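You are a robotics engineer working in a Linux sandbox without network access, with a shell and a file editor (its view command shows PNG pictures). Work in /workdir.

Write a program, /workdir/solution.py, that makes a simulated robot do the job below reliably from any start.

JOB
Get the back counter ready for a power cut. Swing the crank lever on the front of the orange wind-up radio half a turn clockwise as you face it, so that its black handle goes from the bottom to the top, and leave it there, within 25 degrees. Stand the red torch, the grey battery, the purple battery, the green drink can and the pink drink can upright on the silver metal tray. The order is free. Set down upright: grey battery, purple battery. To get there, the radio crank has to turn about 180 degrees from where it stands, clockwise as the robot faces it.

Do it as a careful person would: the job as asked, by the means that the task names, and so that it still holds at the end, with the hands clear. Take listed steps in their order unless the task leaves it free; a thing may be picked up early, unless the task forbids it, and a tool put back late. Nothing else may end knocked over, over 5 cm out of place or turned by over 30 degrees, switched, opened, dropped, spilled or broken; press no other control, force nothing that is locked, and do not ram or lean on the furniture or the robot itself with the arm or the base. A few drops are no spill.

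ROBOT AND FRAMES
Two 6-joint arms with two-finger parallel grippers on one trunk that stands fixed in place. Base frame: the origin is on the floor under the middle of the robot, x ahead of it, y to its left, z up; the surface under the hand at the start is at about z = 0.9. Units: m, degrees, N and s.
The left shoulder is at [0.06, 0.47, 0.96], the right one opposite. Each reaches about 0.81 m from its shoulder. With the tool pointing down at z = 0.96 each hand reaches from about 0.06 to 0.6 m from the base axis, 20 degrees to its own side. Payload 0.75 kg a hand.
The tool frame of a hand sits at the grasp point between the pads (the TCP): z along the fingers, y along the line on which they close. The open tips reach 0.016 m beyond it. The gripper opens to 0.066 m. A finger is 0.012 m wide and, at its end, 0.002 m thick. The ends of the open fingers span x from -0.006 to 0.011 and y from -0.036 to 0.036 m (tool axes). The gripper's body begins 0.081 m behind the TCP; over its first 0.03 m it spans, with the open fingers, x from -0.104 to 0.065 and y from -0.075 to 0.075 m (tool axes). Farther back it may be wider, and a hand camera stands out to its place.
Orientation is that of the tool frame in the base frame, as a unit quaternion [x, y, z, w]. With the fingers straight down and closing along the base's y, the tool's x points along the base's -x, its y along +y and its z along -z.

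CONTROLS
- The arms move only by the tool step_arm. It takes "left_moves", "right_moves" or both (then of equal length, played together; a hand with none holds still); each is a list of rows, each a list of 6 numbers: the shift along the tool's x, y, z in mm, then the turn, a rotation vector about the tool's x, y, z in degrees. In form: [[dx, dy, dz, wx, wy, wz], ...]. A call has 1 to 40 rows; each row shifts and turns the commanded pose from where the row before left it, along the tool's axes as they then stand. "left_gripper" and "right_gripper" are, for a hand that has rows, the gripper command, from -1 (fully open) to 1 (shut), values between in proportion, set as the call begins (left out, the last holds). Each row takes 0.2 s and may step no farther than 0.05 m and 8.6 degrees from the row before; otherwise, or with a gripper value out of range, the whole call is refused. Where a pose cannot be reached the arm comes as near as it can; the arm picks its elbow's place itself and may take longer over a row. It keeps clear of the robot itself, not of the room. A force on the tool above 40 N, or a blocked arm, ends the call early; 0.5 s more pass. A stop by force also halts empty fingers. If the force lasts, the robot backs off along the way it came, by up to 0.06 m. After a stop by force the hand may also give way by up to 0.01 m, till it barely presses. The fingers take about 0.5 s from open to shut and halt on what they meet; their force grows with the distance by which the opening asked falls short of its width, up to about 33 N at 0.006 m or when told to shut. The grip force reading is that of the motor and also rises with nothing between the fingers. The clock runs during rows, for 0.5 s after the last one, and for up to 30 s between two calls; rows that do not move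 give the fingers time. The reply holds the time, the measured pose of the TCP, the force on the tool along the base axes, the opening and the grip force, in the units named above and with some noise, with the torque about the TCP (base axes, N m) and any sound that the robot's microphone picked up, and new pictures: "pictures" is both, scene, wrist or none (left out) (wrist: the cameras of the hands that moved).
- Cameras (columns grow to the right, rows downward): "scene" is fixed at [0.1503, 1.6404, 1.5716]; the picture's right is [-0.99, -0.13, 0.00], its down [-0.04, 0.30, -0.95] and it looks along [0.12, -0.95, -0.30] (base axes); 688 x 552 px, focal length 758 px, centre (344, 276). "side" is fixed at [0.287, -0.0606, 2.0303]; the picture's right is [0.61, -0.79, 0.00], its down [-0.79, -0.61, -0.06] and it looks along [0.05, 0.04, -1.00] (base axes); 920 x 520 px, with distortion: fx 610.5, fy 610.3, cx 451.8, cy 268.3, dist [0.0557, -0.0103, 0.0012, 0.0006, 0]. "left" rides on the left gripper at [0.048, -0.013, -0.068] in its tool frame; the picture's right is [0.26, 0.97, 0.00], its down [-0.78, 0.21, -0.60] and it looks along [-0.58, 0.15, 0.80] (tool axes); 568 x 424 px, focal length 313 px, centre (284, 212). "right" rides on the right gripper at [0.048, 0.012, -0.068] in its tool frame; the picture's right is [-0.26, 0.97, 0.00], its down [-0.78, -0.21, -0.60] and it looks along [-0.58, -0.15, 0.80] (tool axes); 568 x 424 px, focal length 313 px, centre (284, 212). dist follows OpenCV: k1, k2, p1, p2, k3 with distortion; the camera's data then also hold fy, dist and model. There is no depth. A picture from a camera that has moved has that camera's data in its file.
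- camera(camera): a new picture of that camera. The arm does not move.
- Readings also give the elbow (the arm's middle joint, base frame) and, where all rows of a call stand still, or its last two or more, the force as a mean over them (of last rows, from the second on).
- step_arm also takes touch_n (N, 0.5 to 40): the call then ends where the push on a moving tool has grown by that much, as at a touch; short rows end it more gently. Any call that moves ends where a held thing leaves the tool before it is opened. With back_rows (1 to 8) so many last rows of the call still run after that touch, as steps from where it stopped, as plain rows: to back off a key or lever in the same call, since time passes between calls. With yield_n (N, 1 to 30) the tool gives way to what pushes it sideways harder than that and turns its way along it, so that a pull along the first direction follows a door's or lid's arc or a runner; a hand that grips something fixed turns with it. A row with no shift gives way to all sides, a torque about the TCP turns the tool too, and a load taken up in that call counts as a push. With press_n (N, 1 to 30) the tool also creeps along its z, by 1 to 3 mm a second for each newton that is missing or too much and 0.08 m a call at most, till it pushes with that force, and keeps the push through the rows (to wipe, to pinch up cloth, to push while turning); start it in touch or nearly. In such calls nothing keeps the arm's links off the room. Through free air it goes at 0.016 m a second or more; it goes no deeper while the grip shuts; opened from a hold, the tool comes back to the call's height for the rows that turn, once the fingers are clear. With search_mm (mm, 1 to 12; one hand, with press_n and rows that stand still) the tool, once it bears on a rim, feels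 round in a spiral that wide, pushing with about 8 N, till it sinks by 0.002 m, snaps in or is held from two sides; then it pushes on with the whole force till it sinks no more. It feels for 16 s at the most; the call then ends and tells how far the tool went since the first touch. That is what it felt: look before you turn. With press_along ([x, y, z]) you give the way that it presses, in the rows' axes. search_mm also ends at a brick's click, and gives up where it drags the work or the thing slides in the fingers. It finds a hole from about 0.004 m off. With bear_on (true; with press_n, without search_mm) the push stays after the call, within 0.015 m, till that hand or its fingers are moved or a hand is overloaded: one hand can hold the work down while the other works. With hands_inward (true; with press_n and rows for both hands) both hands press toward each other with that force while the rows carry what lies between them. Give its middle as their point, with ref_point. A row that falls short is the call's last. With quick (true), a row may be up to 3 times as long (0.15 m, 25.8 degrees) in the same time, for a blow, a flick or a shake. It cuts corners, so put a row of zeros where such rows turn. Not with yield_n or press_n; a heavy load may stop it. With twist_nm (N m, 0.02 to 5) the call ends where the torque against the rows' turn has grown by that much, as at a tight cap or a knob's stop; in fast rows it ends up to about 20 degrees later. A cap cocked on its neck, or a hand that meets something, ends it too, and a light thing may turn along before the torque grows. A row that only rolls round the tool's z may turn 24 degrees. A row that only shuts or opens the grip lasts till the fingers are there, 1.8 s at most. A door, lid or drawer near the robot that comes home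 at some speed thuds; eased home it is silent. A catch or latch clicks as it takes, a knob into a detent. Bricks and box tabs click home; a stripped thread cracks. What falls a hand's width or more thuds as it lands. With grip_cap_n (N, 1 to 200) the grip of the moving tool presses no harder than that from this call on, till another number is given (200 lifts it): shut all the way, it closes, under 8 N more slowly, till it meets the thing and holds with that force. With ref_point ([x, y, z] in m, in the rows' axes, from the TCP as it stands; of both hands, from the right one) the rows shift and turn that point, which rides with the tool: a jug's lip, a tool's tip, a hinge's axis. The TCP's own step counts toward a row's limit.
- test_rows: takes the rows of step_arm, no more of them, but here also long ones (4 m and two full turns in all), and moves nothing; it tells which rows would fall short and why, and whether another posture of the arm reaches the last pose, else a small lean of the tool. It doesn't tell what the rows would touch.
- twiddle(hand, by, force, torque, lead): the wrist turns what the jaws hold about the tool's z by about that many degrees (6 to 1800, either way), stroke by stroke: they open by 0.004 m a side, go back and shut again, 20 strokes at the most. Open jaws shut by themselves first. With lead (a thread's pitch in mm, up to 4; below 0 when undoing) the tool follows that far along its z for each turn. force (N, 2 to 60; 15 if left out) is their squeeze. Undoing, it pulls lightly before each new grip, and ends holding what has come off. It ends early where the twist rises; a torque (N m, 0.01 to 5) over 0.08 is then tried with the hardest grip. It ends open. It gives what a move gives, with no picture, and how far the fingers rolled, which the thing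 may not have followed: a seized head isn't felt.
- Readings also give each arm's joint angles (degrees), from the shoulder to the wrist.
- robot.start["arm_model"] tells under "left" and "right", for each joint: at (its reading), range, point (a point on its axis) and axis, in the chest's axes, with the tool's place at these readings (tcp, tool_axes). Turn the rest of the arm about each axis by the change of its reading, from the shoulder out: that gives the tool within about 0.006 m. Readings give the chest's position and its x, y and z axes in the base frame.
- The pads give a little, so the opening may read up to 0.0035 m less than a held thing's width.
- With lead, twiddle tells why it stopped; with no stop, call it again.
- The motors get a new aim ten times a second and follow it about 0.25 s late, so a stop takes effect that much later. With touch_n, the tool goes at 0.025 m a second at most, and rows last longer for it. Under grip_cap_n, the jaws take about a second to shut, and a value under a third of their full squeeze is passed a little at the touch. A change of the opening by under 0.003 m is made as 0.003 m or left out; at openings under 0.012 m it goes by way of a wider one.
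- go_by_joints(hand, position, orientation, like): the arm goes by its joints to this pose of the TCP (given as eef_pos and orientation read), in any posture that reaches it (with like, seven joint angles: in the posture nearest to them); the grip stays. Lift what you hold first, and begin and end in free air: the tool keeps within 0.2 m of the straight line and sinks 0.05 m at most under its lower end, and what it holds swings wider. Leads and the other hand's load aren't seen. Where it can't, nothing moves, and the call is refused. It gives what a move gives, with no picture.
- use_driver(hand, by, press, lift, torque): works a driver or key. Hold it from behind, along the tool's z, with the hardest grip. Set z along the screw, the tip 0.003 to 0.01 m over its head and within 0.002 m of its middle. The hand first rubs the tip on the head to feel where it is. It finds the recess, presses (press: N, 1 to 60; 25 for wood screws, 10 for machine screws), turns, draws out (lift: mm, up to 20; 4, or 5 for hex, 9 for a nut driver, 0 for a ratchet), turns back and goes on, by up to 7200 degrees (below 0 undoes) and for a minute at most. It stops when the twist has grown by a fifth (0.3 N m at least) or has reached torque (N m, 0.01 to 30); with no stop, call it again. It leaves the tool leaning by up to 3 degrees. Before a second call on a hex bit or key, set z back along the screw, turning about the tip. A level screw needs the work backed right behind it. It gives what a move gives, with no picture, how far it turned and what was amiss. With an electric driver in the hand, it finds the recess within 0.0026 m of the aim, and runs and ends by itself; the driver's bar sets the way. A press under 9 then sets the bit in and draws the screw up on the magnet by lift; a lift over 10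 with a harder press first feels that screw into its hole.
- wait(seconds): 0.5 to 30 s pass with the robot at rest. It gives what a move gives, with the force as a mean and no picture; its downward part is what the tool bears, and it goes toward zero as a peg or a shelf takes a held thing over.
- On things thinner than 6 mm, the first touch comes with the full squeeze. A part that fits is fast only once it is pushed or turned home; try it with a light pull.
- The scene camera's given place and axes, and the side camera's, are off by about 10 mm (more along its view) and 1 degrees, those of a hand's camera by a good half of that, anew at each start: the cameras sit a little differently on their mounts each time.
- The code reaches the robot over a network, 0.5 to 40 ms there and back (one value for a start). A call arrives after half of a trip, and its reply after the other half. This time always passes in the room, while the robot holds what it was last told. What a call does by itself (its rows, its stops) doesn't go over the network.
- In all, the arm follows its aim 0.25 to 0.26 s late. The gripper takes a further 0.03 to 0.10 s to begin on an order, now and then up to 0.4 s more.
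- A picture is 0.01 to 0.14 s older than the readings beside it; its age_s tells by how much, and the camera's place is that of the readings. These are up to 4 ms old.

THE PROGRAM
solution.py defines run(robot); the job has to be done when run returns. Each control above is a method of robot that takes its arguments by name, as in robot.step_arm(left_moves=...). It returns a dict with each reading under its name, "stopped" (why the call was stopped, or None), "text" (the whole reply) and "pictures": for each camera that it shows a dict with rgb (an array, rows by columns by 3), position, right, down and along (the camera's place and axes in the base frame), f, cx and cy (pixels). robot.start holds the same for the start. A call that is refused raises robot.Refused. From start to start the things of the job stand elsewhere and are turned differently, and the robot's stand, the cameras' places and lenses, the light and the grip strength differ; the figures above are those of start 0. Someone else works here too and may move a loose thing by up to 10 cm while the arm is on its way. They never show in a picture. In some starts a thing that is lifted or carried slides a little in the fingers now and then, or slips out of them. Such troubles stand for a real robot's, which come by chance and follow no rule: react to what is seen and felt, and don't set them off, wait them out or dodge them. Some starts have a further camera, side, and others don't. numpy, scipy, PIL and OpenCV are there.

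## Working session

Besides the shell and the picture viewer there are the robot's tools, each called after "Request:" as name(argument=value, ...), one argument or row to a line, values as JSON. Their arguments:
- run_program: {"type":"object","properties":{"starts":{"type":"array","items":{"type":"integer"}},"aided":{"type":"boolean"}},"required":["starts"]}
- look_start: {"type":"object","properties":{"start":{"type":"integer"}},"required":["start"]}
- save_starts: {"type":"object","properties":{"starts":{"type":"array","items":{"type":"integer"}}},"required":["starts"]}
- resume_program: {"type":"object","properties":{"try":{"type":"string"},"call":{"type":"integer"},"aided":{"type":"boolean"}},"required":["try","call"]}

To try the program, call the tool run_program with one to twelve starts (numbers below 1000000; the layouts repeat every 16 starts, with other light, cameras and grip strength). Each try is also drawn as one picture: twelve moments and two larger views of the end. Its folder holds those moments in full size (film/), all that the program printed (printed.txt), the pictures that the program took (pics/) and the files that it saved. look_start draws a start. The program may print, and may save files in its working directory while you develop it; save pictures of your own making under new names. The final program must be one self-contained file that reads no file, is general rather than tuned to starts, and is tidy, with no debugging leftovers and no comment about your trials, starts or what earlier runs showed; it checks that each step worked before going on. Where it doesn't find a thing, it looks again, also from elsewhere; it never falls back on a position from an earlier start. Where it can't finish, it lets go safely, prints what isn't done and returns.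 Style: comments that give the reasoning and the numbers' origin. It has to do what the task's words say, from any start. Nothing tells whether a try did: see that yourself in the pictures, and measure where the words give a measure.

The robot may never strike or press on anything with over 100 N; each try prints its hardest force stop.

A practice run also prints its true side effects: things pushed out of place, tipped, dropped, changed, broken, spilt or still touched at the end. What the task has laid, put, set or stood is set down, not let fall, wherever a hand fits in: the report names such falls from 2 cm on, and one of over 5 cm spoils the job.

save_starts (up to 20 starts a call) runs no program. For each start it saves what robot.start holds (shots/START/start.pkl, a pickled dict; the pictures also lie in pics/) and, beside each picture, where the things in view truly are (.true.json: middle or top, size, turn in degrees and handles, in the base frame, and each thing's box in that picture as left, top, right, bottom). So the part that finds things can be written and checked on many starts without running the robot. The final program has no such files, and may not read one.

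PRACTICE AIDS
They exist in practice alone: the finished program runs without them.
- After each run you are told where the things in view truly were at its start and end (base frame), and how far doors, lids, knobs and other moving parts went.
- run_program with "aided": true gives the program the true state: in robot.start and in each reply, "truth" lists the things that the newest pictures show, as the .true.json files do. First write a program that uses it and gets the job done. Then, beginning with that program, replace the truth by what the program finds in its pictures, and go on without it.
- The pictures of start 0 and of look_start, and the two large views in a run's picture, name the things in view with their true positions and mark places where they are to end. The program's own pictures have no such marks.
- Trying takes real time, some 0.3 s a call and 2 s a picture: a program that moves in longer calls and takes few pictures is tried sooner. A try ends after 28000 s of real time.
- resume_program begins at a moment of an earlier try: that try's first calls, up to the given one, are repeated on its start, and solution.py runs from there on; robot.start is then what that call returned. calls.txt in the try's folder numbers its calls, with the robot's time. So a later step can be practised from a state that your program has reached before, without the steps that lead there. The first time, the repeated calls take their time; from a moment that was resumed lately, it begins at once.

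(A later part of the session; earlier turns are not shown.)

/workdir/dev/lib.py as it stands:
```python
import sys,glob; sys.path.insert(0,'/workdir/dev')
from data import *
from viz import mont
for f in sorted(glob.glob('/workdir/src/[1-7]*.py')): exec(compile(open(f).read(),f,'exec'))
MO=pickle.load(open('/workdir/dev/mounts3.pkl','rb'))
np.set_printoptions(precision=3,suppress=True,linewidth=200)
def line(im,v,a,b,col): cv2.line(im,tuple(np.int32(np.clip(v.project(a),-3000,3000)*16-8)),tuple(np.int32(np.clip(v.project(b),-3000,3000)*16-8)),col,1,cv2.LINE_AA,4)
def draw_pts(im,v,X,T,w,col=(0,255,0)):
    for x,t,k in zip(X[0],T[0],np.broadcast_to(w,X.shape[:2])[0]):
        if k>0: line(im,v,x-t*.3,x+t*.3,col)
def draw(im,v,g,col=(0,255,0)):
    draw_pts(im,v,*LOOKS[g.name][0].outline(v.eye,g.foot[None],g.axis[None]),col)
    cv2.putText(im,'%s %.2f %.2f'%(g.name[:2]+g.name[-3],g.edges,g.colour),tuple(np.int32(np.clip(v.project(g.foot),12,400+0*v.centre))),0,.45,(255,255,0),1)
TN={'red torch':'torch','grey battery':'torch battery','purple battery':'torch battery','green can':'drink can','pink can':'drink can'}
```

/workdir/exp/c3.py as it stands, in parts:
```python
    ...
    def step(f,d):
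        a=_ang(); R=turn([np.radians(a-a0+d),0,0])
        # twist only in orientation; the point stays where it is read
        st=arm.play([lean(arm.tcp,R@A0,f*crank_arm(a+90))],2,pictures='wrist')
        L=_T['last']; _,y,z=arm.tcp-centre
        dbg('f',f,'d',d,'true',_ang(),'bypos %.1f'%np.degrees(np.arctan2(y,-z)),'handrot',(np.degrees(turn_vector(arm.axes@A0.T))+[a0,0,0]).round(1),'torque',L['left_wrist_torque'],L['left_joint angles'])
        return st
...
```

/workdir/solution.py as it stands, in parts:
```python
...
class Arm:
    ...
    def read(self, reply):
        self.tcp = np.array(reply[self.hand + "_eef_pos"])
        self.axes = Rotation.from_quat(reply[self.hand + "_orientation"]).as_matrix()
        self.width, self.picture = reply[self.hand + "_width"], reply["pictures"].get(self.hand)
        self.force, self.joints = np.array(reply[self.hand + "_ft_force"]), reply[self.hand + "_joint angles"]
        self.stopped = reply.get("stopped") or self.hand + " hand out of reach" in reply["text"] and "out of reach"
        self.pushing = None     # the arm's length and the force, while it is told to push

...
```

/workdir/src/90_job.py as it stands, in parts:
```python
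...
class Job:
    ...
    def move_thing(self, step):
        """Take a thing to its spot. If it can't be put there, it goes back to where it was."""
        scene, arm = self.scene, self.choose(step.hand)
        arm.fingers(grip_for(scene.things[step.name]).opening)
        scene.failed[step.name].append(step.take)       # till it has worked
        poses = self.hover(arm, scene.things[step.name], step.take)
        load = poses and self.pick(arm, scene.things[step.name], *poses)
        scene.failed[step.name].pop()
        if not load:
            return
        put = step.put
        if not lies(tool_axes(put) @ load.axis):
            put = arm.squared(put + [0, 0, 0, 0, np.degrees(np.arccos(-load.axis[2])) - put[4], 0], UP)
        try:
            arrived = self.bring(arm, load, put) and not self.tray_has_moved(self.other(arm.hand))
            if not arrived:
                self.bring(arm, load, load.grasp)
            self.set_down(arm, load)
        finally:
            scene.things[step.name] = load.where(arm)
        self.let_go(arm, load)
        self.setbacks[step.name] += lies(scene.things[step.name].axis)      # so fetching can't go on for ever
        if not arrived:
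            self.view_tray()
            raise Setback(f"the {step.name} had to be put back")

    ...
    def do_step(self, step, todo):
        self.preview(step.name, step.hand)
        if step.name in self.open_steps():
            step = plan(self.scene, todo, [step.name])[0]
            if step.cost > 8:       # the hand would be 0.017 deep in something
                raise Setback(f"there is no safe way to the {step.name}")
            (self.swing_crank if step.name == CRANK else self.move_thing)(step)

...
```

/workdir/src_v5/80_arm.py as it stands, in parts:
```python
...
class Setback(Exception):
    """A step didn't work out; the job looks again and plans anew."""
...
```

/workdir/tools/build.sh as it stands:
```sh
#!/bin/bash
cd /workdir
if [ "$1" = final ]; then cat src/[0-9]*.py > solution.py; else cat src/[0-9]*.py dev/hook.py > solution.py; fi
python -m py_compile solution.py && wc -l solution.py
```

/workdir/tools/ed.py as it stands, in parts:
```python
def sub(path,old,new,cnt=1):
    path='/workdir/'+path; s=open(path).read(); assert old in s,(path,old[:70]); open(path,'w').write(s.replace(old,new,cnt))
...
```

```bash
cd /workdir && ls runs | tail -4 && for r in runs/026_*; do echo == $r; grep -E "in hand|contact|carried at|SETBACK|STOPPED|PLAN|box tray" $r/trace.txt | cut -c1-170; done
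```

```text
025_start50
026_start32
026_start43
026_start51
== runs/026_start32
[7] box tray 1.96 [0.492 0.016 1.383] (17.3 -20.7) -2.7
[13] box tray 0.70 [0.474 0.031 1.393] (-1.4 -5.6) -2.2
[13] box tray 0.82 [0.472 0.036 1.379] (-2.8 -1.1) -3.0
[13] PLAN ['crankl 1.25', 'red tor 0.10', 'purpler 0.20', 'grey br 0.26', 'pink cl 0.24', 'green l 0.26'] None None
[16] PLAN ['crankl 1.10', 'red tor 0.10', 'purpler 0.20', 'grey br 0.26', 'pink cl 0.24', 'green l 0.26'] None None
[89] PLAN ['red tor 0.10', 'purpler 0.20', 'grey br 0.26', 'pink cl 0.24', 'green l 0.26'] [ 0.393 -0.254  1.035 33.005 45.     0.   ] [ 0.466  0.005  1.035 49.472 45.   
[92] PLAN ['red tor 0.10', 'purpler 0.19', 'grey br 0.26', 'pink cl 0.24', 'green l 0.26'] [ 0.389 -0.251  1.035 33.628 45.     0.   ] [ 0.466  0.005  1.035 49.472 45.   
[102] in hand (1005.8) true (1007.0) tilt 1
[104] in hand (1018.8) true (1020.0) tilt 2
[106] in hand (1008.1) true (1010.0) tilt 1
[107] box tray 0.45 [0.47  0.047 1.423] (-5.2 10.4) -0.5
[107] box tray 0.50 [0.471 0.048 1.44 ] (-4.2 11.2) 0.5
[107] carried at (33.8)
[114] contact (2.2)
[119] PLAN ['purpler 0.18', 'grey br 0.26', 'pink cl 0.24', 'green l 0.26'] [ 0.509 -0.322  0.94   3.217 35.     0.   ] [ 0.481 -0.093  0.94  56.848 35.     0.   ]
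[121] PLAN ['purpler 0.18', 'grey br 0.26', 'pink cl 0.24', 'green l 0.26'] [ 0.508 -0.32   0.94   3.518 35.     0.   ] [ 0.481 -0.093  0.94  56.848 35.     0.   ]
[124] SETBACK the purple battery doesn't show where it was
[129] PLAN ['purpler 0.17', 'grey br 0.26', 'pink cl 0.24', 'green l 0.26'] [ 0.46  -0.298  0.94  38.255 35.     0.   ] [ 0.481 -0.093  0.94  56.848 35.     0.   ]
[131] PLAN ['purpler 0.17', 'grey br 0.26', 'pink cl 0.24', 'green l 0.26'] [ 0.461 -0.299  0.94  38.132 35.     0.   ] [ 0.481 -0.093  0.94  56.848 35.     0.   ]
[142] in hand (956.6) true (962.0) tilt 0
[144] in hand (973.9) true (980.0) tilt 4
[146] in hand (962.9) true (969.0) tilt 1
[147] box tray 0.39 [0.47  0.046 1.421] (-5.2 8.7) -0.6
[147] box tray 0.44 [0.471 0.05  1.443] (-3.8 13.0) 0.7
[147] carried at (37.5)
[153] contact (3.0)
[158] PLAN ['grey br 0.25', 'pink cl 0.24', 'green l 0.26'] [ 0.307 -0.392  0.94  17.484 35.     0.   ] [ 0.384 -0.074  0.94  35.724 35.     0.   ]
[160] PLAN ['grey br 0.25', 'pink cl 0.24', 'green l 0.26'] [ 0.312 -0.391  0.94  17.368 35.     0.   ] [ 0.384 -0.074  0.94  35.724 35.     0.   ]
[170] in hand (958.9) true (965.0) tilt 1
[172] in hand (976.1) true (982.0) tilt 1
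[174] in hand (960.2) true (966.0) tilt 1
[175] box tray 0.38 [0.469 0.042 1.421] (-6.3 4.9) -0.6
[175] box tray 0.41 [0.469 0.048 1.428] (-5.8 11.2) -0.2
[175] carried at (35.8)
[181] contact (4.7)
[186] PLAN ['pink cl 0.24', 'green l 0.26'] [ 0.366  0.298  0.995 15.725 45.     0.   ] [  0.522   0.122   0.995 -51.989  45.      0.   ]
[189] PLAN ['pink cl 0.16', 'green l 0.26'] [ 0.374  0.304  0.995 17.206 45.     0.   ] [  0.522   0.122   0.995 -51.989  45.      0.   ]
[200] in hand (1006.1) true (1004.0) tilt 1
[202] in hand (1010.1) true (1007.0) tilt 1
[205] in hand (1007.3) true (1013.0) tilt 4
[206] box tray 0.61 [0.484 0.017 1.407] (8.9 -19.9) -1.4
[206] box tray 0.73 [0.485 0.015 1.395] (10.0 -21.6) -2.1
[206] carried at (36.5)
[214] contact (-3.9)
[219] PLAN ['green l 0.25'] [  0.372   0.414   0.995 -10.172  35.      0.   ] [  0.419   0.11    0.995 -30.069  35.      0.   ]
[221] PLAN ['green l 0.25'] [  0.372   0.412   0.995 -10.475  35.      0.   ] [  0.419   0.11    0.995 -30.069  35.      0.   ]
[232] in hand (999.3) true (1004.0) tilt 0
[234] in hand (1019.5) true (1023.0) tilt 1
[236] in hand (996.1) true (1001.0) tilt 1
[237] box tray 0.57 [0.484 0.019 1.409] (8.9 -18.5) -1.3
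[237] box tray 0.68 [0.484 0.017 1.407] (9.0 -19.7) -1.4
[237] carried at (32.8)
[244] contact (3.7)
[254] box tray 0.63 [0.476 0.031 1.42 ] (1.0 -6.1) -0.7
[254] box tray 0.67 [0.476 0.03  1.433] (1.3 -7.1) 0.1
== runs/026_start43
[7] box tray 2.37 [ 0.461 -0.003  0.17 ] (-19.9 10.6) 1.7
[13] box tray 0.95 [ 0.471 -0.007  0.178] (-9.9 6.7) 2.2
[13] box tray 0.98 [ 0.472 -0.008  0.18 ] (-9.1 5.9) 2.3
[13] PLAN ['crankr 7.44', 'green l 0.42', 'pink cl 0.09', 'red tor 0.27', 'purpler 0.23', 'grey br 0.29'] None None
[15] PLAN ['crankr 4.69', 'green l 0.42', 'pink cl 0.09', 'red tor 0.27', 'purpler 0.24', 'grey br 0.29'] None None
[90] PLAN ['green l 0.42', 'pink cl 0.09', 'red tor 0.27', 'purpler 0.24', 'grey br 0.29'] [  0.357   0.356   0.995 -36.083  55.      0.   ] [  0.558   0.041   0.995 -25.
[93] PLAN ['green l 0.42', 'pink cl 0.09', 'red tor 0.27', 'purpler 0.24', 'grey br 0.29'] [  0.364   0.351   0.995 -36.34   55.      0.   ] [  0.558   0.041   0.995 -25.
[103] in hand (1000.8) true (1004.0) tilt 1
[105] in hand (1014.0) true (1019.0) tilt 8
[107] in hand (986.9) true (989.0) tilt 6
[108] box tray 0.46 [ 0.46  -0.014  0.183] (-20.4 0.3) 2.5
[108] box tray 0.50 [ 0.46  -0.014  0.178] (-19.9 -0.1) 2.2
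[108] carried at (21.8)
[116] contact (6.1)
[121] PLAN ['pink cl 0.06', 'red tor 0.33', 'purpler 0.20', 'grey br 0.26'] [  0.459   0.181   0.995 -50.884  45.      0.   ] [  0.435   0.019   0.995 -50.253  45.      0
[123] PLAN ['pink cl 0.08', 'red tor 0.27', 'purpler 0.23', 'grey br 0.29'] [  0.394   0.244   0.995 -49.045  45.      0.   ] [  0.435   0.019   0.995 -50.253  45.      0
[133] in hand (999.4) true (1003.0) tilt 1
[135] in hand (1016.5) true (1020.0) tilt 2
[137] in hand (999.2) true (1002.0) tilt 1
[138] box tray 0.40 [ 0.461 -0.015  0.183] (-19.5 -1.4) 2.5
[138] box tray 0.43 [ 0.46  -0.016  0.18 ] (-19.6 -1.5) 2.3
[138] carried at (35.2)
[144] contact (4.1)
[149] PLAN ['red tor 0.30', 'purpler 0.20', 'grey br 0.26'] [ 0.485 -0.33   1.035 18.214 45.     0.   ] [ 0.349 -0.03   1.035 56.682 45.     0.   ]
[152] PLAN ['red tor 0.26', 'purpler 0.20', 'grey br 0.26'] [ 0.476 -0.334  1.035 18.046 45.     0.   ] [ 0.349 -0.03   1.035 56.682 45.     0.   ]
[162] in hand (1008.2) true (1009.0) tilt 1
[164] in hand (1021.5) true (1022.0) tilt 5
[166] in hand (1011.1) true (1011.0) tilt 2
[167] box tray 0.39 [0.479 0.003 0.181] (-1.0 16.9) 2.4
[167] box tray 0.44 [0.486 0.004 0.184] (6.0 17.6) 2.5
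[167] carried at (36.1)
[173] contact (4.2)
[178] PLAN ['purpler 0.20', 'grey br 0.26'] [ 0.549 -0.264  0.94  -7.16  45.     0.   ] [ 0.545 -0.062  0.94  55.07  45.     0.   ]
[180] PLAN ['purpler 0.20', 'grey br 0.26'] [ 0.548 -0.264  0.94  -7.159 45.     0.   ] [ 0.545 -0.062  0.94  55.07  45.     0.   ]
[191] in hand (961.8) true (966.0) tilt 0
[193] in hand (974.2) true (977.0) tilt 3
[195] in hand (963.3) true (964.0) tilt 2
[196] box tray 0.41 [ 0.471 -0.001  0.19 ] (-9.1 12.8) 2.9
[196] box tray 0.43 [0.468 0.002 0.18 ] (-11.9 16.0) 2.3
[196] carried at (36.3)
[202] contact (6.0)
[207] PLAN ['grey br 0.26'] [ 0.504 -0.421  0.94  -8.745 35.     0.   ] [ 0.453 -0.079  0.94  74.884 35.     0.   ]
[209] PLAN ['grey br 0.26'] [ 0.504 -0.421  0.94  -8.708 35.     0.   ] [ 0.453 -0.079  0.94  74.884 35.     0.   ]
[220] in hand (958.8) true (965.0) tilt 0
[223] in hand (963.6) true (967.0) tilt 18
[225] in hand (960.6) true (963.0) tilt 2
[226] box tray 0.35 [ 0.469 -0.002  0.187] (-10.6 12.4) 2.7
[226] box tray 0.37 [0.471 0.001 0.169] (-9.5 15.3) 1.7
[226] carried at (35.6)
[232] contact (6.7)
[243] box tray 0.70 [ 0.47  -0.008  0.157] (-9.5 6.1) 1.0
[243] box tray 0.71 [ 0.471 -0.014  0.16 ] (-9.3 -0.2) 1.2
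== runs/026_start51
[7] box tray 2.85 [0.452 0.033 0.276] (-6.0 1.6) 0.8
[13] box tray 0.91 [0.456 0.032 0.272] (-2.2 1.3) 0.6
[13] box tray 0.91 [0.456 0.033 0.275] (-2.1 1.5) 0.7
[13] PLAN ['crankl 1.37', 'purpler 0.14', 'red tor 0.09', 'grey br 0.23', 'pink cl 0.13', 'green l 0.35'] None None
[16] PLAN ['crankl 1.31', 'purpler 0.14', 'red tor 0.09', 'grey br 0.23', 'pink cl 0.13', 'green l 0.35'] None None
[86] PLAN ['purpler 0.14', 'red tor 0.09', 'grey br 0.23', 'pink cl 0.14', 'green l 0.35'] [ 0.576 -0.22   0.94  55.814 45.     0.   ] [ 0.465  0.001  0.94  34.307 45.   
[89] PLAN ['purpler 0.14', 'red tor 0.09', 'grey br 0.23', 'pink cl 0.14', 'green l 0.35'] [ 0.573 -0.217  0.94  56.217 45.     0.   ] [ 0.465  0.001  0.94  34.307 45.   
[101] in hand (959.0) true (965.0) tilt 1
[103] in hand (968.1) true (974.0) tilt 3
[105] in hand (959.3) true (963.0) tilt 1
[106] box tray 0.50 [0.457 0.03  0.266] (-1.2 -0.9) 0.2
[106] box tray 0.50 [0.457 0.03  0.266] (-1.4 -0.6) 0.2
[106] carried at (34.5)
[112] contact (5.8)
[117] PLAN ['pink cl 0.13', 'red tor 0.09', 'grey br 0.23', 'green l 0.35'] [ 0.455  0.287  0.995 -9.782 45.     0.   ] [  0.546   0.058   0.995 -40.286  45.      0.   ]
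[120] PLAN ['pink cl 0.14', 'red tor 0.09', 'grey br 0.23', 'green l 0.34'] [ 0.456  0.29   0.995 -9.45  45.     0.   ] [  0.546   0.058   0.995 -40.286  45.      0.   ]
[130] in hand (998.0) true (1000.0) tilt 1
[132] in hand (1015.1) true (1017.0) tilt 1
[134] in hand (1002.1) true (1005.0) tilt 1
[135] box tray 0.33 [0.453 0.023 0.26 ] (-5.4 -8.3) -0.1
[135] box tray 0.35 [0.453 0.023 0.26 ] (-5.5 -8.4) -0.1
[135] carried at (36.1)
[142] contact (2.2)
[147] PLAN ['green l 0.25', 'red tor 0.12', 'grey br 0.23'] [ 0.382  0.468  0.995 -0.334 35.     0.   ] [  0.438   0.096   0.995 -44.693  35.      0.   ]
[149] PLAN ['green l 0.25', 'red tor 0.12', 'grey br 0.23'] [ 0.387  0.47   0.995  0.071 35.     0.   ] [  0.438   0.096   0.995 -44.693  35.      0.   ]
[159] in hand (997.4) true (1002.0) tilt 0
[161] in hand (1014.9) true (1020.0) tilt 2
[163] in hand (998.4) true (1004.0) tilt 1
[164] box tray 0.31 [0.457 0.023 0.247] (-1.3 -8.2) -0.9
[164] box tray 0.34 [0.456 0.022 0.256] (-1.5 -9.2) -0.3
[164] carried at (35.6)
[171] contact (3.2)
[176] PLAN ['red tor 0.11', 'grey br 0.23'] [ 0.355 -0.214  1.035 40.951 45.     0.   ] [ 0.357  0.039  1.035 59.757 45.     0.   ]
[179] PLAN ['red tor 0.11', 'grey br 0.23'] [ 0.353 -0.214  1.035 41.161 45.     0.   ] [ 0.357  0.039  1.035 59.757 45.     0.   ]
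[189] in hand (1009.9) true (1011.0) tilt 0
[191] in hand (1018.4) true (1019.0) tilt 1
[193] in hand (1007.1) true (1009.0) tilt 0
[194] box tray 0.46 [0.452 0.036 0.262] (-6.1 5.0) 0.0
[194] box tray 0.47 [0.452 0.036 0.263] (-6.3 4.8) 0.1
[194] carried at (33.3)
[201] contact (3.2)
[206] PLAN ['grey br 0.23'] [ 0.412 -0.319  0.94  -6.788 35.     0.   ] [ 0.384 -0.056  0.94  66.965 35.     0.   ]
[208] PLAN ['grey br 0.23'] [ 0.412 -0.32   0.94  -6.97  35.     0.   ] [ 0.384 -0.056  0.94  66.965 35.     0.   ]
[218] in hand (963.4) true (964.0) tilt 0
[220] in hand (974.2) true (976.0) tilt 3
[222] in hand (964.6) true (968.0) tilt 1
[223] box tray 0.50 [0.455 0.034 0.265] (-3.5 2.6) 0.2
[223] box tray 0.50 [0.452 0.035 0.273] (-6.3 4.4) 0.6
[223] carried at (34.6)
[230] contact (1.2)
[241] box tray 0.68 [0.459 0.033 0.274] (0.9 2.2) 0.7
[241] box tray 0.68 [0.46  0.032 0.257] (2.4 1.3) -0.3
```

View /workdir/runs/026_start43/film.png

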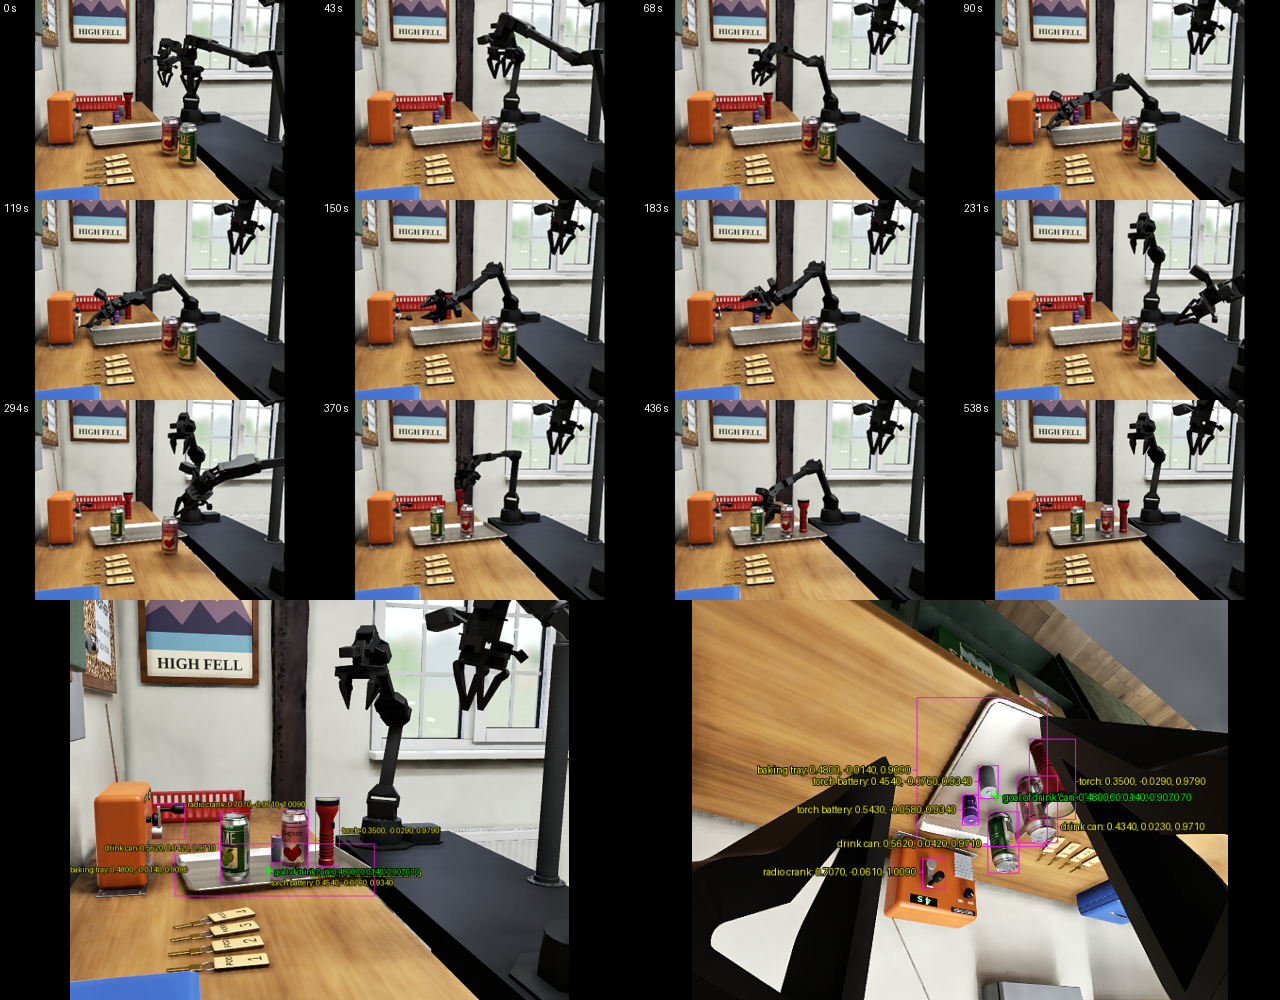

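```bash
cd /workdir && export OMP_NUM_THREADS=1 OPENBLAS_NUM_THREADS=1; sed -n '/^\[9[3-9]\]/,/^\[121\]/p' runs/026_start43/trace.txt | cut -c1-190; sed -n '/^\[15\]/,/^\[90\]/p' runs/026_start43/trace.txt | cut -c1-200; cd dev; python p2.py 11
```

```text
[93]    l preview/look t224 (242 401 1123.5) lag (0.7 1.0 1.4) r0.7 F 5,-2,7 w66.0 g0
[93] see green can 0.96 seen 1.00 rng 0.29 at (364.4 351.1) err (6.7 1.1) tilt 0 axis [ 1.1 -0.4] bias [-0.8 -0.3 -1.9]
[93] see pink can 0.77 seen 0.57 rng 0.34 at (396.2 245.9) err (8.8 3.0) tilt 0 axis [1.2 0.5] bias [-0.8 -0.3 -1.9]
[93] PLAN ['green l 0.42', 'pink cl 0.09', 'red tor 0.27', 'purpler 0.24', 'grey br 0.29'] [  0.364   0.351   0.995 -36.34   55.      0.   ] [  0.558   0.041   0.995 -25.722  55.      0.   ]
[94]    l move_thing/fingers t228 (242 401 1123.5) lag (0.7 1.0 1.4) r0.7 F 6,-2,7 w66.0 g0
[95]    l hover/travel t231 (283 410 1063.8) lag (-1.1 -0.0 3.0) r0.9 F -1,-3,6 w66.0 g0 off (-0.7 0.2 -1.2)
[96]    l hover/look t232 (283 410 1063.8) lag (-1.1 -0.0 3.0) r0.9 F -1,-3,5 w66.0 g0
[96] see green can 0.77 seen 0.63 rng 0.21 at (364.6 345.9) err (3.7 -5.5) tilt 0 axis [-0.6  2.1] bias [-0.8 -0.3 -1.9]
[96] see pink can 0.83 seen 0.74 rng 0.38 at (459.3 181.1) err (66.3 -61.9) tilt 0 axis [ 0.7 -0.8] bias [-0.8 -0.3 -1.9]
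[97]    l move_thing/hover t237 (364 342 1055.3) lag (-3.5 2.0 -1.7) r1.0 F -8,5,-4 w66.0 g0 off (-1.5 1.7 -2.5)
[98]    l hover/look t238 (364 342 1055.3) lag (-3.5 2.0 -1.7) r1.0 F -9,4,-4 w66.0 g0
[98] hover check 0.70 seen 0.35 (-3.0 2.1)
[99]    l move_thing/pick t241 (364 339 992.4) lag (-0.1 -1.1 5.1) r1.2 F 1,2,7 w66.0 g0 off (-1.2 -0.8 -0.4)
[100]    l pick/fingers t243 (365 339 992.2) lag (0.6 -0.9 4.9) r1.1 F 1,-0,4 w55.8 g19
[101]    l __init__/look t244 (365 339 992.2) lag (0.6 -0.9 4.9) r1.1 F 2,1,4 w55.8 g19
[101] picked roll 2.5 floor (897.2) droop 0.23
[102]    l rise/shift t246 (364 340 1028.9) lag (-2.2 0.4 -11.5) r2.0 F 3,-4,-13 w55.8 g19 off (-1.0 0.6 1.1)
[103]    l lift/look t246 (364 340 1028.8) lag (-2.2 0.4 -11.6) r2.0 F 3,-4,-13 w55.8 g19
[103] in hand (1000.8) true (1004.0) tilt 1
[104]    l bring/carry t255 (621 227 1041.0) lag (-2.3 2.9 -7.9) r1.6 F -18,6,-8 w55.8 g19 off (-0.0 1.9 -3.0)
[105]    l lift/look t256 (621 227 1041.0) lag (-2.3 2.9 -7.9) r1.6 F -19,7,-7 w55.8 g19
[105] in hand (1014.0) true (1019.0) tilt 8
[106]    l bring/carry t263 (561 40 1014.9) lag (4.0 -1.4 -32.4) r3.2 F 17,-17,-4 w55.8 g19 off (2.8 -0.6 -13.0)
[107]    l carry/look t263 (561 40 1014.9) lag (4.0 -1.4 -32.4) r3.2 F 17,-16,-4 w55.8 g19
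[107] in hand (986.9) true (989.0) tilt 6
[108]    r tray_has_moved/look t264 (192 -323 1271.4) lag (-1.9 -2.9 0.9) r0.6 F -5,-4,-16 w51.9 g0
[108] box tray 0.46 [ 0.46  -0.014  0.183] (-20.4 0.3) 2.5
[108] box tray 0.50 [ 0.46  -0.014  0.178] (-19.9 -0.1) 2.2
[108] carried at (21.8)
[109]    l set_down/shift t265 (560 41 1011.4) lag (2.3 -0.1 -20.8) r2.2 F 13,-13,-0 w55.8 g19 off (2.0 -0.2 -11.5)
[110]    l set_down/shift t266 (560 41 1008.9) lag (1.1 0.4 -11.1) r1.5 F 8,-8,0 w55.8 g19 off (1.4 -0.4 -10.0)
[111]    l set_down/shift t267 (559 41 1006.5) lag (0.8 1.0 -9.4) r1.6 F 6,-7,2 w55.8 g19 off (1.1 0.2 -8.4)
[112]    l set_down/shift t268 (559 41 1005.6) lag (0.9 0.8 -6.3) r1.3 F 3,-1,2 w55.8 g19 off (1.2 -0.0 -5.3)
[113]    l set_down/shift t269 (559 41 1003.6) lag (0.9 1.0 -4.3) r1.0 F 4,-3,3 w55.8 g19 off (1.2 0.2 -3.3)
[114]    l set_down/shift t270 (559 42 1001.1) lag (0.8 1.3 -2.8) r0.8 F 3,-3,3 w55.8 g19 off (1.0 0.5 -1.8)
[115]    l set_down/shift t271 (559 41 999.1) lag (0.5 1.0 -0.8) r0.9 F 3,-2,4 w55.8 g19 off (0.7 0.2 0.2)
[116]    l set_down/shift t272 (559 40 998.9) lag (0.8 0.2 3.1) r0.4 F 2,-3,5 w55.8 g19 off (1.0 -0.6 4.0)
[116] contact (6.1)
[117]    l let_go/fingers t274 (559 41 998.8) lag (0.8 0.7 3.0) r0.4 F -2,4,-1 w65.7 g0
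[118]    l rise/shift t276 (560 39 1046.9) lag (2.3 -3.1 -26.8) r2.5 F -0,-0,-9 w65.7 g0 off (1.5 -2.2 -12.5)
[119]    l rise/shift t277 (560 39 1063.0) lag (2.4 -2.9 -27.0) r2.5 F 0,-0,-9 w65.7 g0 off (1.3 -1.7 -12.8)
[120]    l move_thing/let_go t280 (471 85 1070.3) lag (3.9 -1.5 -13.5) r1.7 F 12,-13,2 w65.7 g0 off (1.9 0.9 -6.0)
[121]    l let_go/look t281 (471 85 1070.3) lag (3.8 -1.6 -13.5) r1.7 F 11,-13,3 w65.7 g0
[15]    r preview/look t62 (544 -172 1119.7) lag (-1.8 0.2 2.1) r0.3 F -21,-12,-14 w66.0 g0
[15] radio 0.57 -3 (743.9 -64.0 985.0) handle (670.3 -56.3 932.9) 0.0 (-2.7 3.7 -2.1) tilt [-1.2 -0.6 -2.9] bias [ 0.1  0.1 -1.8]
[15] PLAN ['crankr 4.69', 'green l 0.42', 'pink cl 0.09', 'red tor 0.27', 'purpler 0.24', 'grey br 0.29'] None None
[16]    r swing_crank/fingers t68 (544 -172 1119.7) lag (-1.8 0.3 2.1) r0.3 F -8,-4,-2 w51.9 g0
[17]    r swing_crank/travel t71 (617 -95 977.0) lag (-2.7 -1.1 -0.1) r0.7 F -15,-12,1 w51.9 g0 off (-1.7 -0.4 -2.9)
[18]    r swing_crank/look t72 (617 -95 977.0) lag (-2.7 -1.1 -0.1) r0.7 F -15,-12,1 w51.9 g0
[18] radio 0.62 -3 (742.9 -64.1 985.0) handle (678.1 -67.0 934.9) 0.0 (5.1 -7.0 -0.1) tilt [-1.2  0.7  1.3] bias [-0.7  0.1  0.2]
[19]    r swing_crank/take_handle t74 (629 -88 978.3) lag (-2.3 1.1 1.3) r0.5 F -18,-14,-2 w51.9 g0 off (-1.4 1.8 -0.8)
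[20]    r take_handle/look t75 (629 -88 978.3) lag (-2.3 1.1 1.3) r0.5 F -19,-13,0 w51.9 g0
[20] radio 0.60 -2 (743.1 -65.0 985.0) handle (678.0 -66.9 934.6) 0.0 (5.0 -6.9 -0.4) tilt [-0.7  0.8  0.8] bias [-0.6  0.2 -0.4]
[21]    r swing_crank/take_handle t77 (648 -79 955.1) lag (-2.0 1.5 0.7) r0.4 F -20,-15,-1 w51.9 g0 off (-1.2 2.1 -1.5)
[22]    r take_handle/shift t80 (675 -68 936.8) lag (-1.8 2.3 0.9) r0.4 F -24,-19,-0 w51.9 g0 off (-1.2 2.7 -1.6)
[23]    r take_handle/fingers t84 (675 -68 936.5) lag (-1.8 1.9 0.6) r0.5 F -22,-16,1 w24.0 g7
[24]    r swing_crank/wind t85 (676 -63 936.8) lag (3.5 -5.8 -6.7) r1.4 F 6,2,2 w24.0 g7 ang -3 push 2 [29. 57. 16.] q [53. 46.]
[25]    r swing_crank/wind t86 (677 -59 937.6) lag (2.9 -7.7 -7.3) r1.9 F -4,-6,1 w24.0 g7 ang 3 push 3 [31. 59. 20.] q [53. 46.]
[26]    r swing_crank/wind t87 (677 -54 939.1) lag (4.0 -8.6 -8.2) r1.6 F 5,-1,2 w24.0 g7 ang 9 push 3 [33. 60. 24.] q [54. 46.]
[27]    r swing_crank/wind t88 (677 -50 940.4) lag (4.4 -10.3 -9.9) r1.9 F -22,-18,-1 w24.0 g7 ang 15 push 4 [36. 61. 28.] q [54. 46.]
[28]    r swing_crank/wind t89 (677 -45 942.8) lag (5.1 -10.6 -12.4) r1.9 F -8,-8,0 w24.0 g7 ang 20 push 5 [38. 63. 31.] q [54. 46.]
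[29]    r swing_crank/wind t90 (677 -41 945.5) lag (5.5 -11.7 -14.9) r2.0 F -9,-9,-2 w24.0 g8 ang 27 push 5 [40. 64. 36.] q [54. 46.]
[30]    r swing_crank/wind t91 (677 -37 948.4) lag (6.3 -12.6 -17.5) r2.3 F -18,-12,-1 w24.0 g8 ang 32 push 6 [42. 66. 39.] q [55. 46.]
[31]    r swing_crank/wind t92 (676 -32 954.2) lag (6.1 -11.1 -18.4) r2.1 F -16,-9,-2 w24.0 g8 ang 38 push 7 [44. 68. 43.] q [55. 46.]
[32]    r leave_handle/relax t93 (676 -32 955.1) lag (-0.5 0.5 -4.5) r0.7 F -17,-7,-0 w24.0 g7
[33]    r leave_handle/fingers t95 (676 -31 955.6) lag (-0.8 1.1 -4.0) r0.7 F 13,7,-0 w51.9 g0
[34]    r swing_crank/leave_handle t98 (636 -69 974.5) lag (1.0 3.1 -24.7) r2.4 F 18,10,-7 w51.9 g0 off (-0.4 2.3 -12.5)
[35]    r swing_crank/travel t106 (615 -57 990.8) lag (-4.0 0.9 0.2) r0.9 F -16,-14,1 w51.9 g0 off (-3.1 1.6 -2.0)
[36]    r swing_crank/look t107 (615 -57 990.8) lag (-4.0 0.9 0.2) r0.9 F -16,-13,1 w51.9 g0
[36] radio 0.57 47 (743.3 -66.1 985.0) handle (678.1 -29.6 951.5) 48.5 (5.1 -6.6 -0.5) tilt [-0.5  0.7  0.6] bias [-0.6  0.2 -0.4]
[37]    r swing_crank/take_handle t110 (625 -56 986.6) lag (-1.0 2.3 7.6) r0.2 F 1,2,5 w51.9 g0 off (-1.7 1.7 0.8)
[38]    r take_handle/look t111 (625 -56 986.6) lag (-1.0 2.3 7.6) r0.2 F 1,2,4 w51.9 g0
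[38] radio 0.58 48 (745.8 -69.1 985.0) handle (681.3 -32.5 951.5) 48.5 (8.3 -9.5 -0.5) tilt [-0.4  1.8  1. ] bias [-0.5  0.2 -0.6]
[39]    r swing_crank/take_handle t113 (648 -46 967.4) lag (-3.0 2.8 1.7) r0.6 F -12,-13,4 w51.9 g0 off (-2.2 3.3 -0.1)
[40]    r settle/shift t114 (649 -50 962.7) lag (-1.0 2.9 -14.8) r1.4 F 11,13,-2 w51.9 g0 off (-1.9 2.2 -4.8)
[41]    r settle/shift t115 (649 -50 964.4) lag (-1.8 2.4 -25.4) r2.3 F -3,-4,-5 w51.9 g0 off (-1.5 2.7 -7.0)
[42]    r settle/shift t116 (649 -50 964.8) lag (-1.7 2.6 -27.5) r2.4 F -2,-3,-7 w51.9 g0 off (-1.5 2.8 -9.1)
[43]    r take_handle/shift t118 (677 -34 960.3) lag (-3.0 2.3 0.0) r0.5 F -22,-20,1 w51.9 g0 off (-2.4 2.7 -1.9)
[44]    r settle/shift t119 (678 -34 954.8) lag (-1.2 3.0 5.6) r0.5 F -4,-2,4 w51.9 g0 off (-1.8 2.5 -1.7)
[45]    r take_handle/fingers t124 (676 -33 951.8) lag (-2.6 4.7 2.6) r0.5 F -6,-3,4 w23.1 g8
[46]    r swing_crank/wind t125 (677 -29 959.7) lag (3.4 -6.6 -18.6) r2.4 F -14,-17,-2 w22.8 g7 ang 47 push 4 [28. 68. 33.] q [55. 44.]
[47]    r swing_crank/wind t126 (678 -25 968.0) lag (4.2 -6.5 -15.2) r2.4 F -16,-21,0 w22.5 g8 ang 58 push 3 [27. 70. 40.] q [55. 44.]
[48]    r swing_crank/wind t128 (679 -22 978.4) lag (5.1 -5.2 -10.9) r1.6 F 1,-1,-0 w22.2 g7 ang 69 push 2 [26. 73. 47.] q [55. 44.]
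[49]    r swing_crank/wind t129 (680 -23 983.3) lag (4.2 -5.4 -11.8) r1.3 F -1,-2,-1 w21.9 g7 ang 82 push 1 [25. 76. 55.] q [55. 45.]
[50]    r swing_crank/wind t130 (681 -22 986.8) lag (4.9 -5.3 -16.6) r1.8 F 6,4,-4 w21.9 g7 ang 88 push 1 [25. 77. 59.] q [55. 45.]
[51]    r leave_handle/relax t131 (681 -22 986.4) lag (-0.2 0.2 -6.4) r0.9 F -10,-11,6 w21.6 g7
[52]    r leave_handle/fingers t134 (681 -22 987.0) lag (0.0 0.2 -5.8) r0.8 F 0,-0,0 w51.6 g0
[53]    r swing_crank/leave_handle t136 (629 -47 997.8) lag (2.6 1.3 -24.8) r2.0 F 17,12,-8 w51.6 g0 off (1.1 -0.0 -12.0)
[54]    r swing_crank/travel t142 (615 -46 1026.7) lag (-2.9 -0.0 0.6) r0.5 F -15,-12,-1 w51.6 g0 off (-2.0 0.7 -1.0)
[55]    r swing_crank/look t143 (615 -46 1026.7) lag (-2.9 -0.0 0.6) r0.5 F -16,-12,-0 w51.6 g0
[55] radio 0.51 91 (740.5 -66.8 985.0) handle (674.9 -16.2 984.7) 91.2 (1.9 -6.2 -1.3) tilt [-0.9  0.4  0.2] bias [-0.5  0.2 -0.6]
[56]    r swing_crank/take_handle t150 (620 -44 1006.1) lag (0.8 1.4 5.1) r0.8 F 2,-1,3 w51.6 g0 off (0.3 1.0 -1.5)
[57]    r take_handle/look t151 (620 -44 1006.1) lag (0.8 1.4 5.1) r0.8 F 3,-0,3 w51.6 g0
[57] radio 0.50 87 (744.3 -69.0 985.0) handle (678.0 -18.2 987.2) 91.2 (5.0 -8.2 1.2) tilt [-0.1  0.  -0.8] bias [-0.5  0.3 -0.7]
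[58]    r swing_crank/take_handle t153 (643 -34 996.3) lag (-2.3 1.5 1.5) r0.5 F -15,-9,6 w51.6 g0 off (-1.5 2.1 0.0)
[59]    r take_handle/shift t156 (674 -19 985.9) lag (-2.1 2.7 -0.6) r0.6 F -12,-10,9 w51.6 g0 off (-1.5 3.2 -2.2)
[60]    r take_handle/fingers t160 (676 -19 985.6) lag (-0.8 2.2 -0.9) r0.4 F -1,1,1 w21.6 g7
[61]    r swing_crank/wind t161 (676 -20 990.0) lag (0.7 0.3 -10.8) r1.4 F -10,-10,5 w21.9 g7 ang 91 push 1 [ 25.  78. -98.] q [54. 47.]
[62]    r swing_crank/wind t162 (677 -21 995.4) lag (0.5 0.8 -13.2) r1.3 F -8,-8,3 w22.2 g9 ang 96 push 1 [ 24.  80. -92.] q [54. 47.]
[63]    r swing_crank/wind t163 (677 -22 1000.8) lag (-0.1 1.7 -14.7) r1.4 F -3,-6,2 w22.5 g9 ang 102 push 2 [ 22.  81. -85.] q [54. 47.]
[64]    r swing_crank/wind t164 (677 -24 1006.1) lag (-0.5 3.1 -16.1) r1.6 F -1,-2,-1 w22.5 g9 ang 109 push 2 [ 20.  82. -78.] q [54. 46.]
[65]    r swing_crank/wind t165 (677 -27 1011.2) lag (-1.5 4.3 -16.6) r1.8 F -13,-12,0 w22.5 g9 ang 116 push 3 [ 19.  84. -71.] q [54. 46.]
[66]    r swing_crank/wind t166 (677 -30 1016.7) lag (-1.8 5.5 -16.4) r2.1 F -15,-12,1 w22.5 g9 ang 122 push 3 [ 17.  86. -63.] q [54. 46.]
[67]    r swing_crank/wind t167 (678 -36 1023.7) lag (-1.7 5.6 -12.8) r1.6 F 2,3,0 w22.2 g9 ang 130 push 3 [ 15.  87. -55.] q [54. 46.]
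[68]    r leave_handle/relax t168 (678 -36 1023.5) lag (0.0 -0.1 -6.4) r0.7 F -10,-8,1 w22.2 g9
[69]    r leave_handle/fingers t170 (678 -36 1023.1) lag (0.1 -0.2 -6.8) r0.9 F -4,-2,-1 w52.2 g0
[70]    r swing_crank/leave_handle t173 (622 -50 1024.3) lag (3.4 2.6 -25.1) r2.2 F 19,16,-5 w52.2 g0 off (1.7 0.9 -12.3)
[71]    r swing_crank/travel t178 (609 -53 1063.8) lag (-2.5 2.5 1.4) r0.4 F -20,-18,-7 w52.2 g0 off (-1.6 3.3 0.0)
[72]    r swing_crank/look t179 (609 -53 1063.8) lag (-2.5 2.5 1.4) r0.4 F -20,-20,-7 w52.2 g0
[72] radio 0.67 140 (739.1 -66.9 985.0) handle (673.0 -34.9 1022.4) 138.9 (-0.0 -7.9 -0.6) tilt [-0.7 -0.4  0.5] bias [-0.5  0.3 -0.7]
[73]    r swing_crank/take_handle t183 (613 -55 1038.4) lag (1.0 0.2 7.1) r0.5 F 3,1,6 w52.2 g0 off (0.8 -0.0 0.6)
[74]    r take_handle/look t184 (613 -55 1038.2) lag (0.9 0.2 6.9) r0.5 F 4,2,5 w52.2 g0
[74] radio 0.61 136 (743.1 -73.9 985.0) handle (677.2 -38.4 1024.6) 138.9 (4.2 -11.4 1.6) tilt [-0.5  1.3 -0.7] bias [-0.5  0.3 -0.9]
[75]    r swing_crank/take_handle t187 (639 -48 1028.9) lag (-2.0 1.3 1.2) r0.3 F -16,-13,2 w52.2 g0 off (-1.2 2.0 -0.3)
[76]    r take_handle/shift t189 (674 -39 1025.2) lag (-0.9 2.0 1.5) r0.2 F -12,-7,4 w52.2 g0 off (-0.3 2.5 -0.1)
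[77]    r take_handle/fingers t193 (675 -38 1024.2) lag (-0.7 2.8 0.5) r0.6 F -13,-11,3 w24.3 g7
[78]    r swing_crank/wind t194 (674 -42 1026.2) lag (-0.2 3.4 -9.0) r1.0 F -3,-1,0 w24.0 g7 ang 140 push 0 [ 16.  84. -28.] q [50. 50.]
[79]    r swing_crank/wind t195 (673 -44 1026.7) lag (-1.8 6.7 -13.2) r1.6 F -1,-2,-2 w23.7 g8 ang 145 push 1 [ 14.  84. -24.] q [50. 50.]
[80]    r swing_crank/wind t196 (674 -46 1027.5) lag (-2.2 10.6 -17.9) r2.0 F 5,7,-3 w23.7 g7 ang 147 push 3 [ 14.  84. -22.] q [50. 50.]
[81]    r swing_crank/wind t198 (674 -48 1028.7) lag (-4.3 14.3 -20.5) r2.4 F 2,5,-4 w23.4 g7 ang 150 push 5 [ 13.  84. -20.] q [50. 50.]
[82]    r swing_crank/wind t199 (673 -50 1029.6) lag (-6.2 18.1 -21.9) r2.8 F 2,6,-4 w23.4 g7 ang 153 push 6 [ 12.  84. -17.] q [50. 50.]
[83]    r swing_crank/wind t200 (674 -55 1030.6) lag (-7.1 20.1 -22.8) r2.9 F 16,20,-4 w23.1 g7 ang 156 push 8 [ 11.  84. -15.] q [50. 50.]
[84]    r swing_crank/wind t201 (675 -62 1031.7) lag (-7.8 20.3 -22.2) r3.0 F 7,13,-5 w22.5 g7 ang 161 push 8 [  9.  85. -10.] q [50. 50.]
[85]    r swing_crank/wind t202 (676 -72 1032.8) lag (-7.3 17.9 -18.4) r2.6 F -2,4,-3 w22.2 g7 ang 170 push 8 [ 7. 85. -3.] q [50. 50.]
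[86]    r leave_handle/relax t203 (677 -72 1033.5) lag (0.8 0.2 -5.3) r0.8 F -7,-4,1 w22.2 g8
[87]    r leave_handle/fingers t205 (677 -72 1032.6) lag (0.7 0.0 -6.2) r1.0 F -2,-2,0 w51.9 g0
[88]    r swing_crank/leave_handle t207 (620 -78 1036.5) lag (5.1 3.3 -23.8) r2.0 F 18,17,-4 w51.9 g0 off (3.2 1.4 -11.5)
[89]    r swing_crank/travel t210 (608 -85 1072.1) lag (-1.4 2.7 -2.0) r0.6 F -16,-15,-6 w51.9 g0 off (-0.4 3.5 -3.3)
[90]    r swing_crank/look t211 (608 -85 1072.1) lag (-1.4 2.7 -2.0) r0.7 F -15,-14,-7 w51.9 g0
11 [ 0.74 -0.06] right [87.25  4.31] 1.8s
    c 1.94 az  23> 29 lean 55>65 skew    9> -13 len 0.580>0.580 sh  6 lift -13 spare 14 slant 0.29 gap rim   2 fix  24 things  75
    c 1.23 az  29> 45 lean 64>73 skew  -17> -12 len 0.581>0.581 sh  2 lift   7 spare 13 slant 0.25 gap rim  11 fix  33 things  54
    c 0.69 az  27> 15 lean 76>87 skew -182>-184 len 0.577>0.577 sh  0 lift  -1 spare 15 slant 0.26 gap rim  31 fix  37 things  97
    c 0.46 az  21>  6 lean 81>85 skew -206>-214 len 0.572>0.572 sh  3 lift   1 spare 19 slant 0.26 gap rim  63 fix  47 things 105
```

```bash
cd /workdir && PYTHONPATH=tools python - <<'EOF'
from ed import *
J='src/90_job.py'
sub(J,'''            if step.cost > 8:       # the hand would be 0.017 deep in something
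                raise Setback(f"there is no safe way to the {step.name}")
''','')
sub(J,'''        """Take a thing to its spot. If it can't be put there, it goes back to where it was."""
''','''        """Take a thing to its spot. If it can't be put there, it goes back to where it was."""
        if step.cost > 8:       # the hand would be 0.017 deep in something
            raise Setback(f"there is no safe way to take the {step.name}")
''')
EOF
tools/build.sh; ls runs/026_start43; cat tools/drops.py | head -30; grep -l -i "left the\|leaves the\|slipped" runs/*/trace.txt runs/*/printed.txt 2>/dev/null
```

```text
1959 solution.py
calls.txt
film
film.png
log.pkl
pics
printed.txt
solution.py
trace.txt
import pickle,sys,numpy as np,glob,re
for run in sys.argv[1:]:
  for d in sorted(glob.glob('/workdir/runs/%s*'%run)):
    L=pickle.load(open(d+'/log.pkl','rb')); tr=open(d+'/trace.txt').read().splitlines()
    for k,l in enumerate(tr):
        m=re.match(r'\[(\d+)\] contact \((.*)\)',l)
        if not m: continue
        i=int(m.group(1)); hand='left' if 'left_moves' in L[i-1][1] else 'right'
        def get(j):
            r=L[j-1][2]; p=r[hand+'_eef_pos']; T=[t for t in r.get('truth') or [] if t['name'] in('torch','torch battery','drink can')]
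            return min(T,key=lambda t:np.hypot(t['centre'][0]-p[0],t['centre'][1]-p[1])) if T else None
        a,b=get(i),get(i+1)
        if not a: continue
        j=i
        while 'set_down' in ''.join(x for x in tr if x.startswith('[%d] '%j)): j-=1
        print(d[-11:],i,hand[0],a['name'][-7:],'contact',m.group(2),'drop %.0f'%(1000*(a['centre'][2]-b['centre'][2])),'tilt',a['tilt'],b['tilt'],'z',[round(1000*(L[x-1][2][hand+'_eef_pos'][2]-L[i-1][2][hand+'_eef_pos'][2]),1) for x in range(j,i+2)],'Fz',[round(L[x-1][2][hand+'_ft_force'][2]) for x in range(j,i+1)])
runs/011_start4/trace.txt
runs/019_start37/trace.txt
runs/022_start32/trace.txt
runs/022_start43/trace.txt
runs/024_start47/trace.txt
runs/011_start4/printed.txt
runs/019_start37/printed.txt
runs/022_start32/printed.txt
runs/022_start43/printed.txt
runs/024_start47/printed.txt
```

```bash
cd /workdir && cat > src/00_head.py <<'EOF'
"""Get the back counter ready for a power cut: swing the radio's crank from the bottom to the top, and
stand the torch, two batteries and two cans on the tray.

Everything is found with the two hand cameras, by fitting models of the things to the edges and colours
in their pictures. A picture tells where a thing is from the hand, so the errors of the arm's readings
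mostly cancel when the fingers go there.

The job runs as a loop: plan the order, hands, grasps and spots for what is left; look closely; do the
first step; look whether it worked. After a setback the hands get clear, the thing is looked for anew
and the plan is made again. At the end everything is looked at once more.

Lengths are in metres, forces in newtons, and angles in degrees unless said otherwise.
"""
EOF
tools/build.sh final; awk 'length>120{print FILENAME": "FNR": "length}' src/*.py; python -m pyflakes solution.py 2>&1 | head; python - <<'EOF'
import re,ast
s=open('/workdir/solution.py').read()
t=ast.parse(s)
names=set()
for n in ast.walk(t):
    if isinstance(n,(ast.FunctionDef,ast.ClassDef)): names.add(n.name)
for n in t.body:
    if isinstance(n,ast.Assign):
        for x in ast.walk(n.targets[0]):
            if isinstance(x,ast.Name): names.add(x.id)
for n in sorted(names):
    if len(re.findall(r'\b'+n+r'\b',s))<2: print('unused',n)
attrs=set(re.findall(r'self\.(\w+)',s))
for a in sorted(attrs):
    if len(re.findall(r'\.'+a+r'\b',s))<2: print('attr once',a)
EOF
```

```text
1903 solution.py
src/30_solids.py: 95: 122
src/40_fixtures.py: 50: 123
src/40_fixtures.py: 147: 124
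src/50_reach.py: 148: 123
src/60_scene.py: 77: 123
src/60_scene.py: 94: 125
src/70_plan.py: 152: 135
src/80_arm.py: 89: 121
src/80_arm.py: 95: 132
src/90_job.py: 49: 134
src/90_job.py: 60: 122
src/90_job.py: 72: 122
src/90_job.py: 371: 132
src/90_job.py: 406: 121
src/90_job.py: 466: 125
python3.13: No module named pyflakes
unused run
attr once carry
attr once confirm
attr once crowding
attr once do_step
attr once edges_at
attr once hover
attr once let_go
attr once lift
attr once look_for
attr once move_thing
attr once pick
attr once plausible
attr once reset
attr once set_down
attr once sightings
attr once sweep_views
attr once swing_crank
attr once take_handle
attr once to_tray
attr once tray_has_moved
attr once viewpoints
attr once wind
attr once withdraw
```

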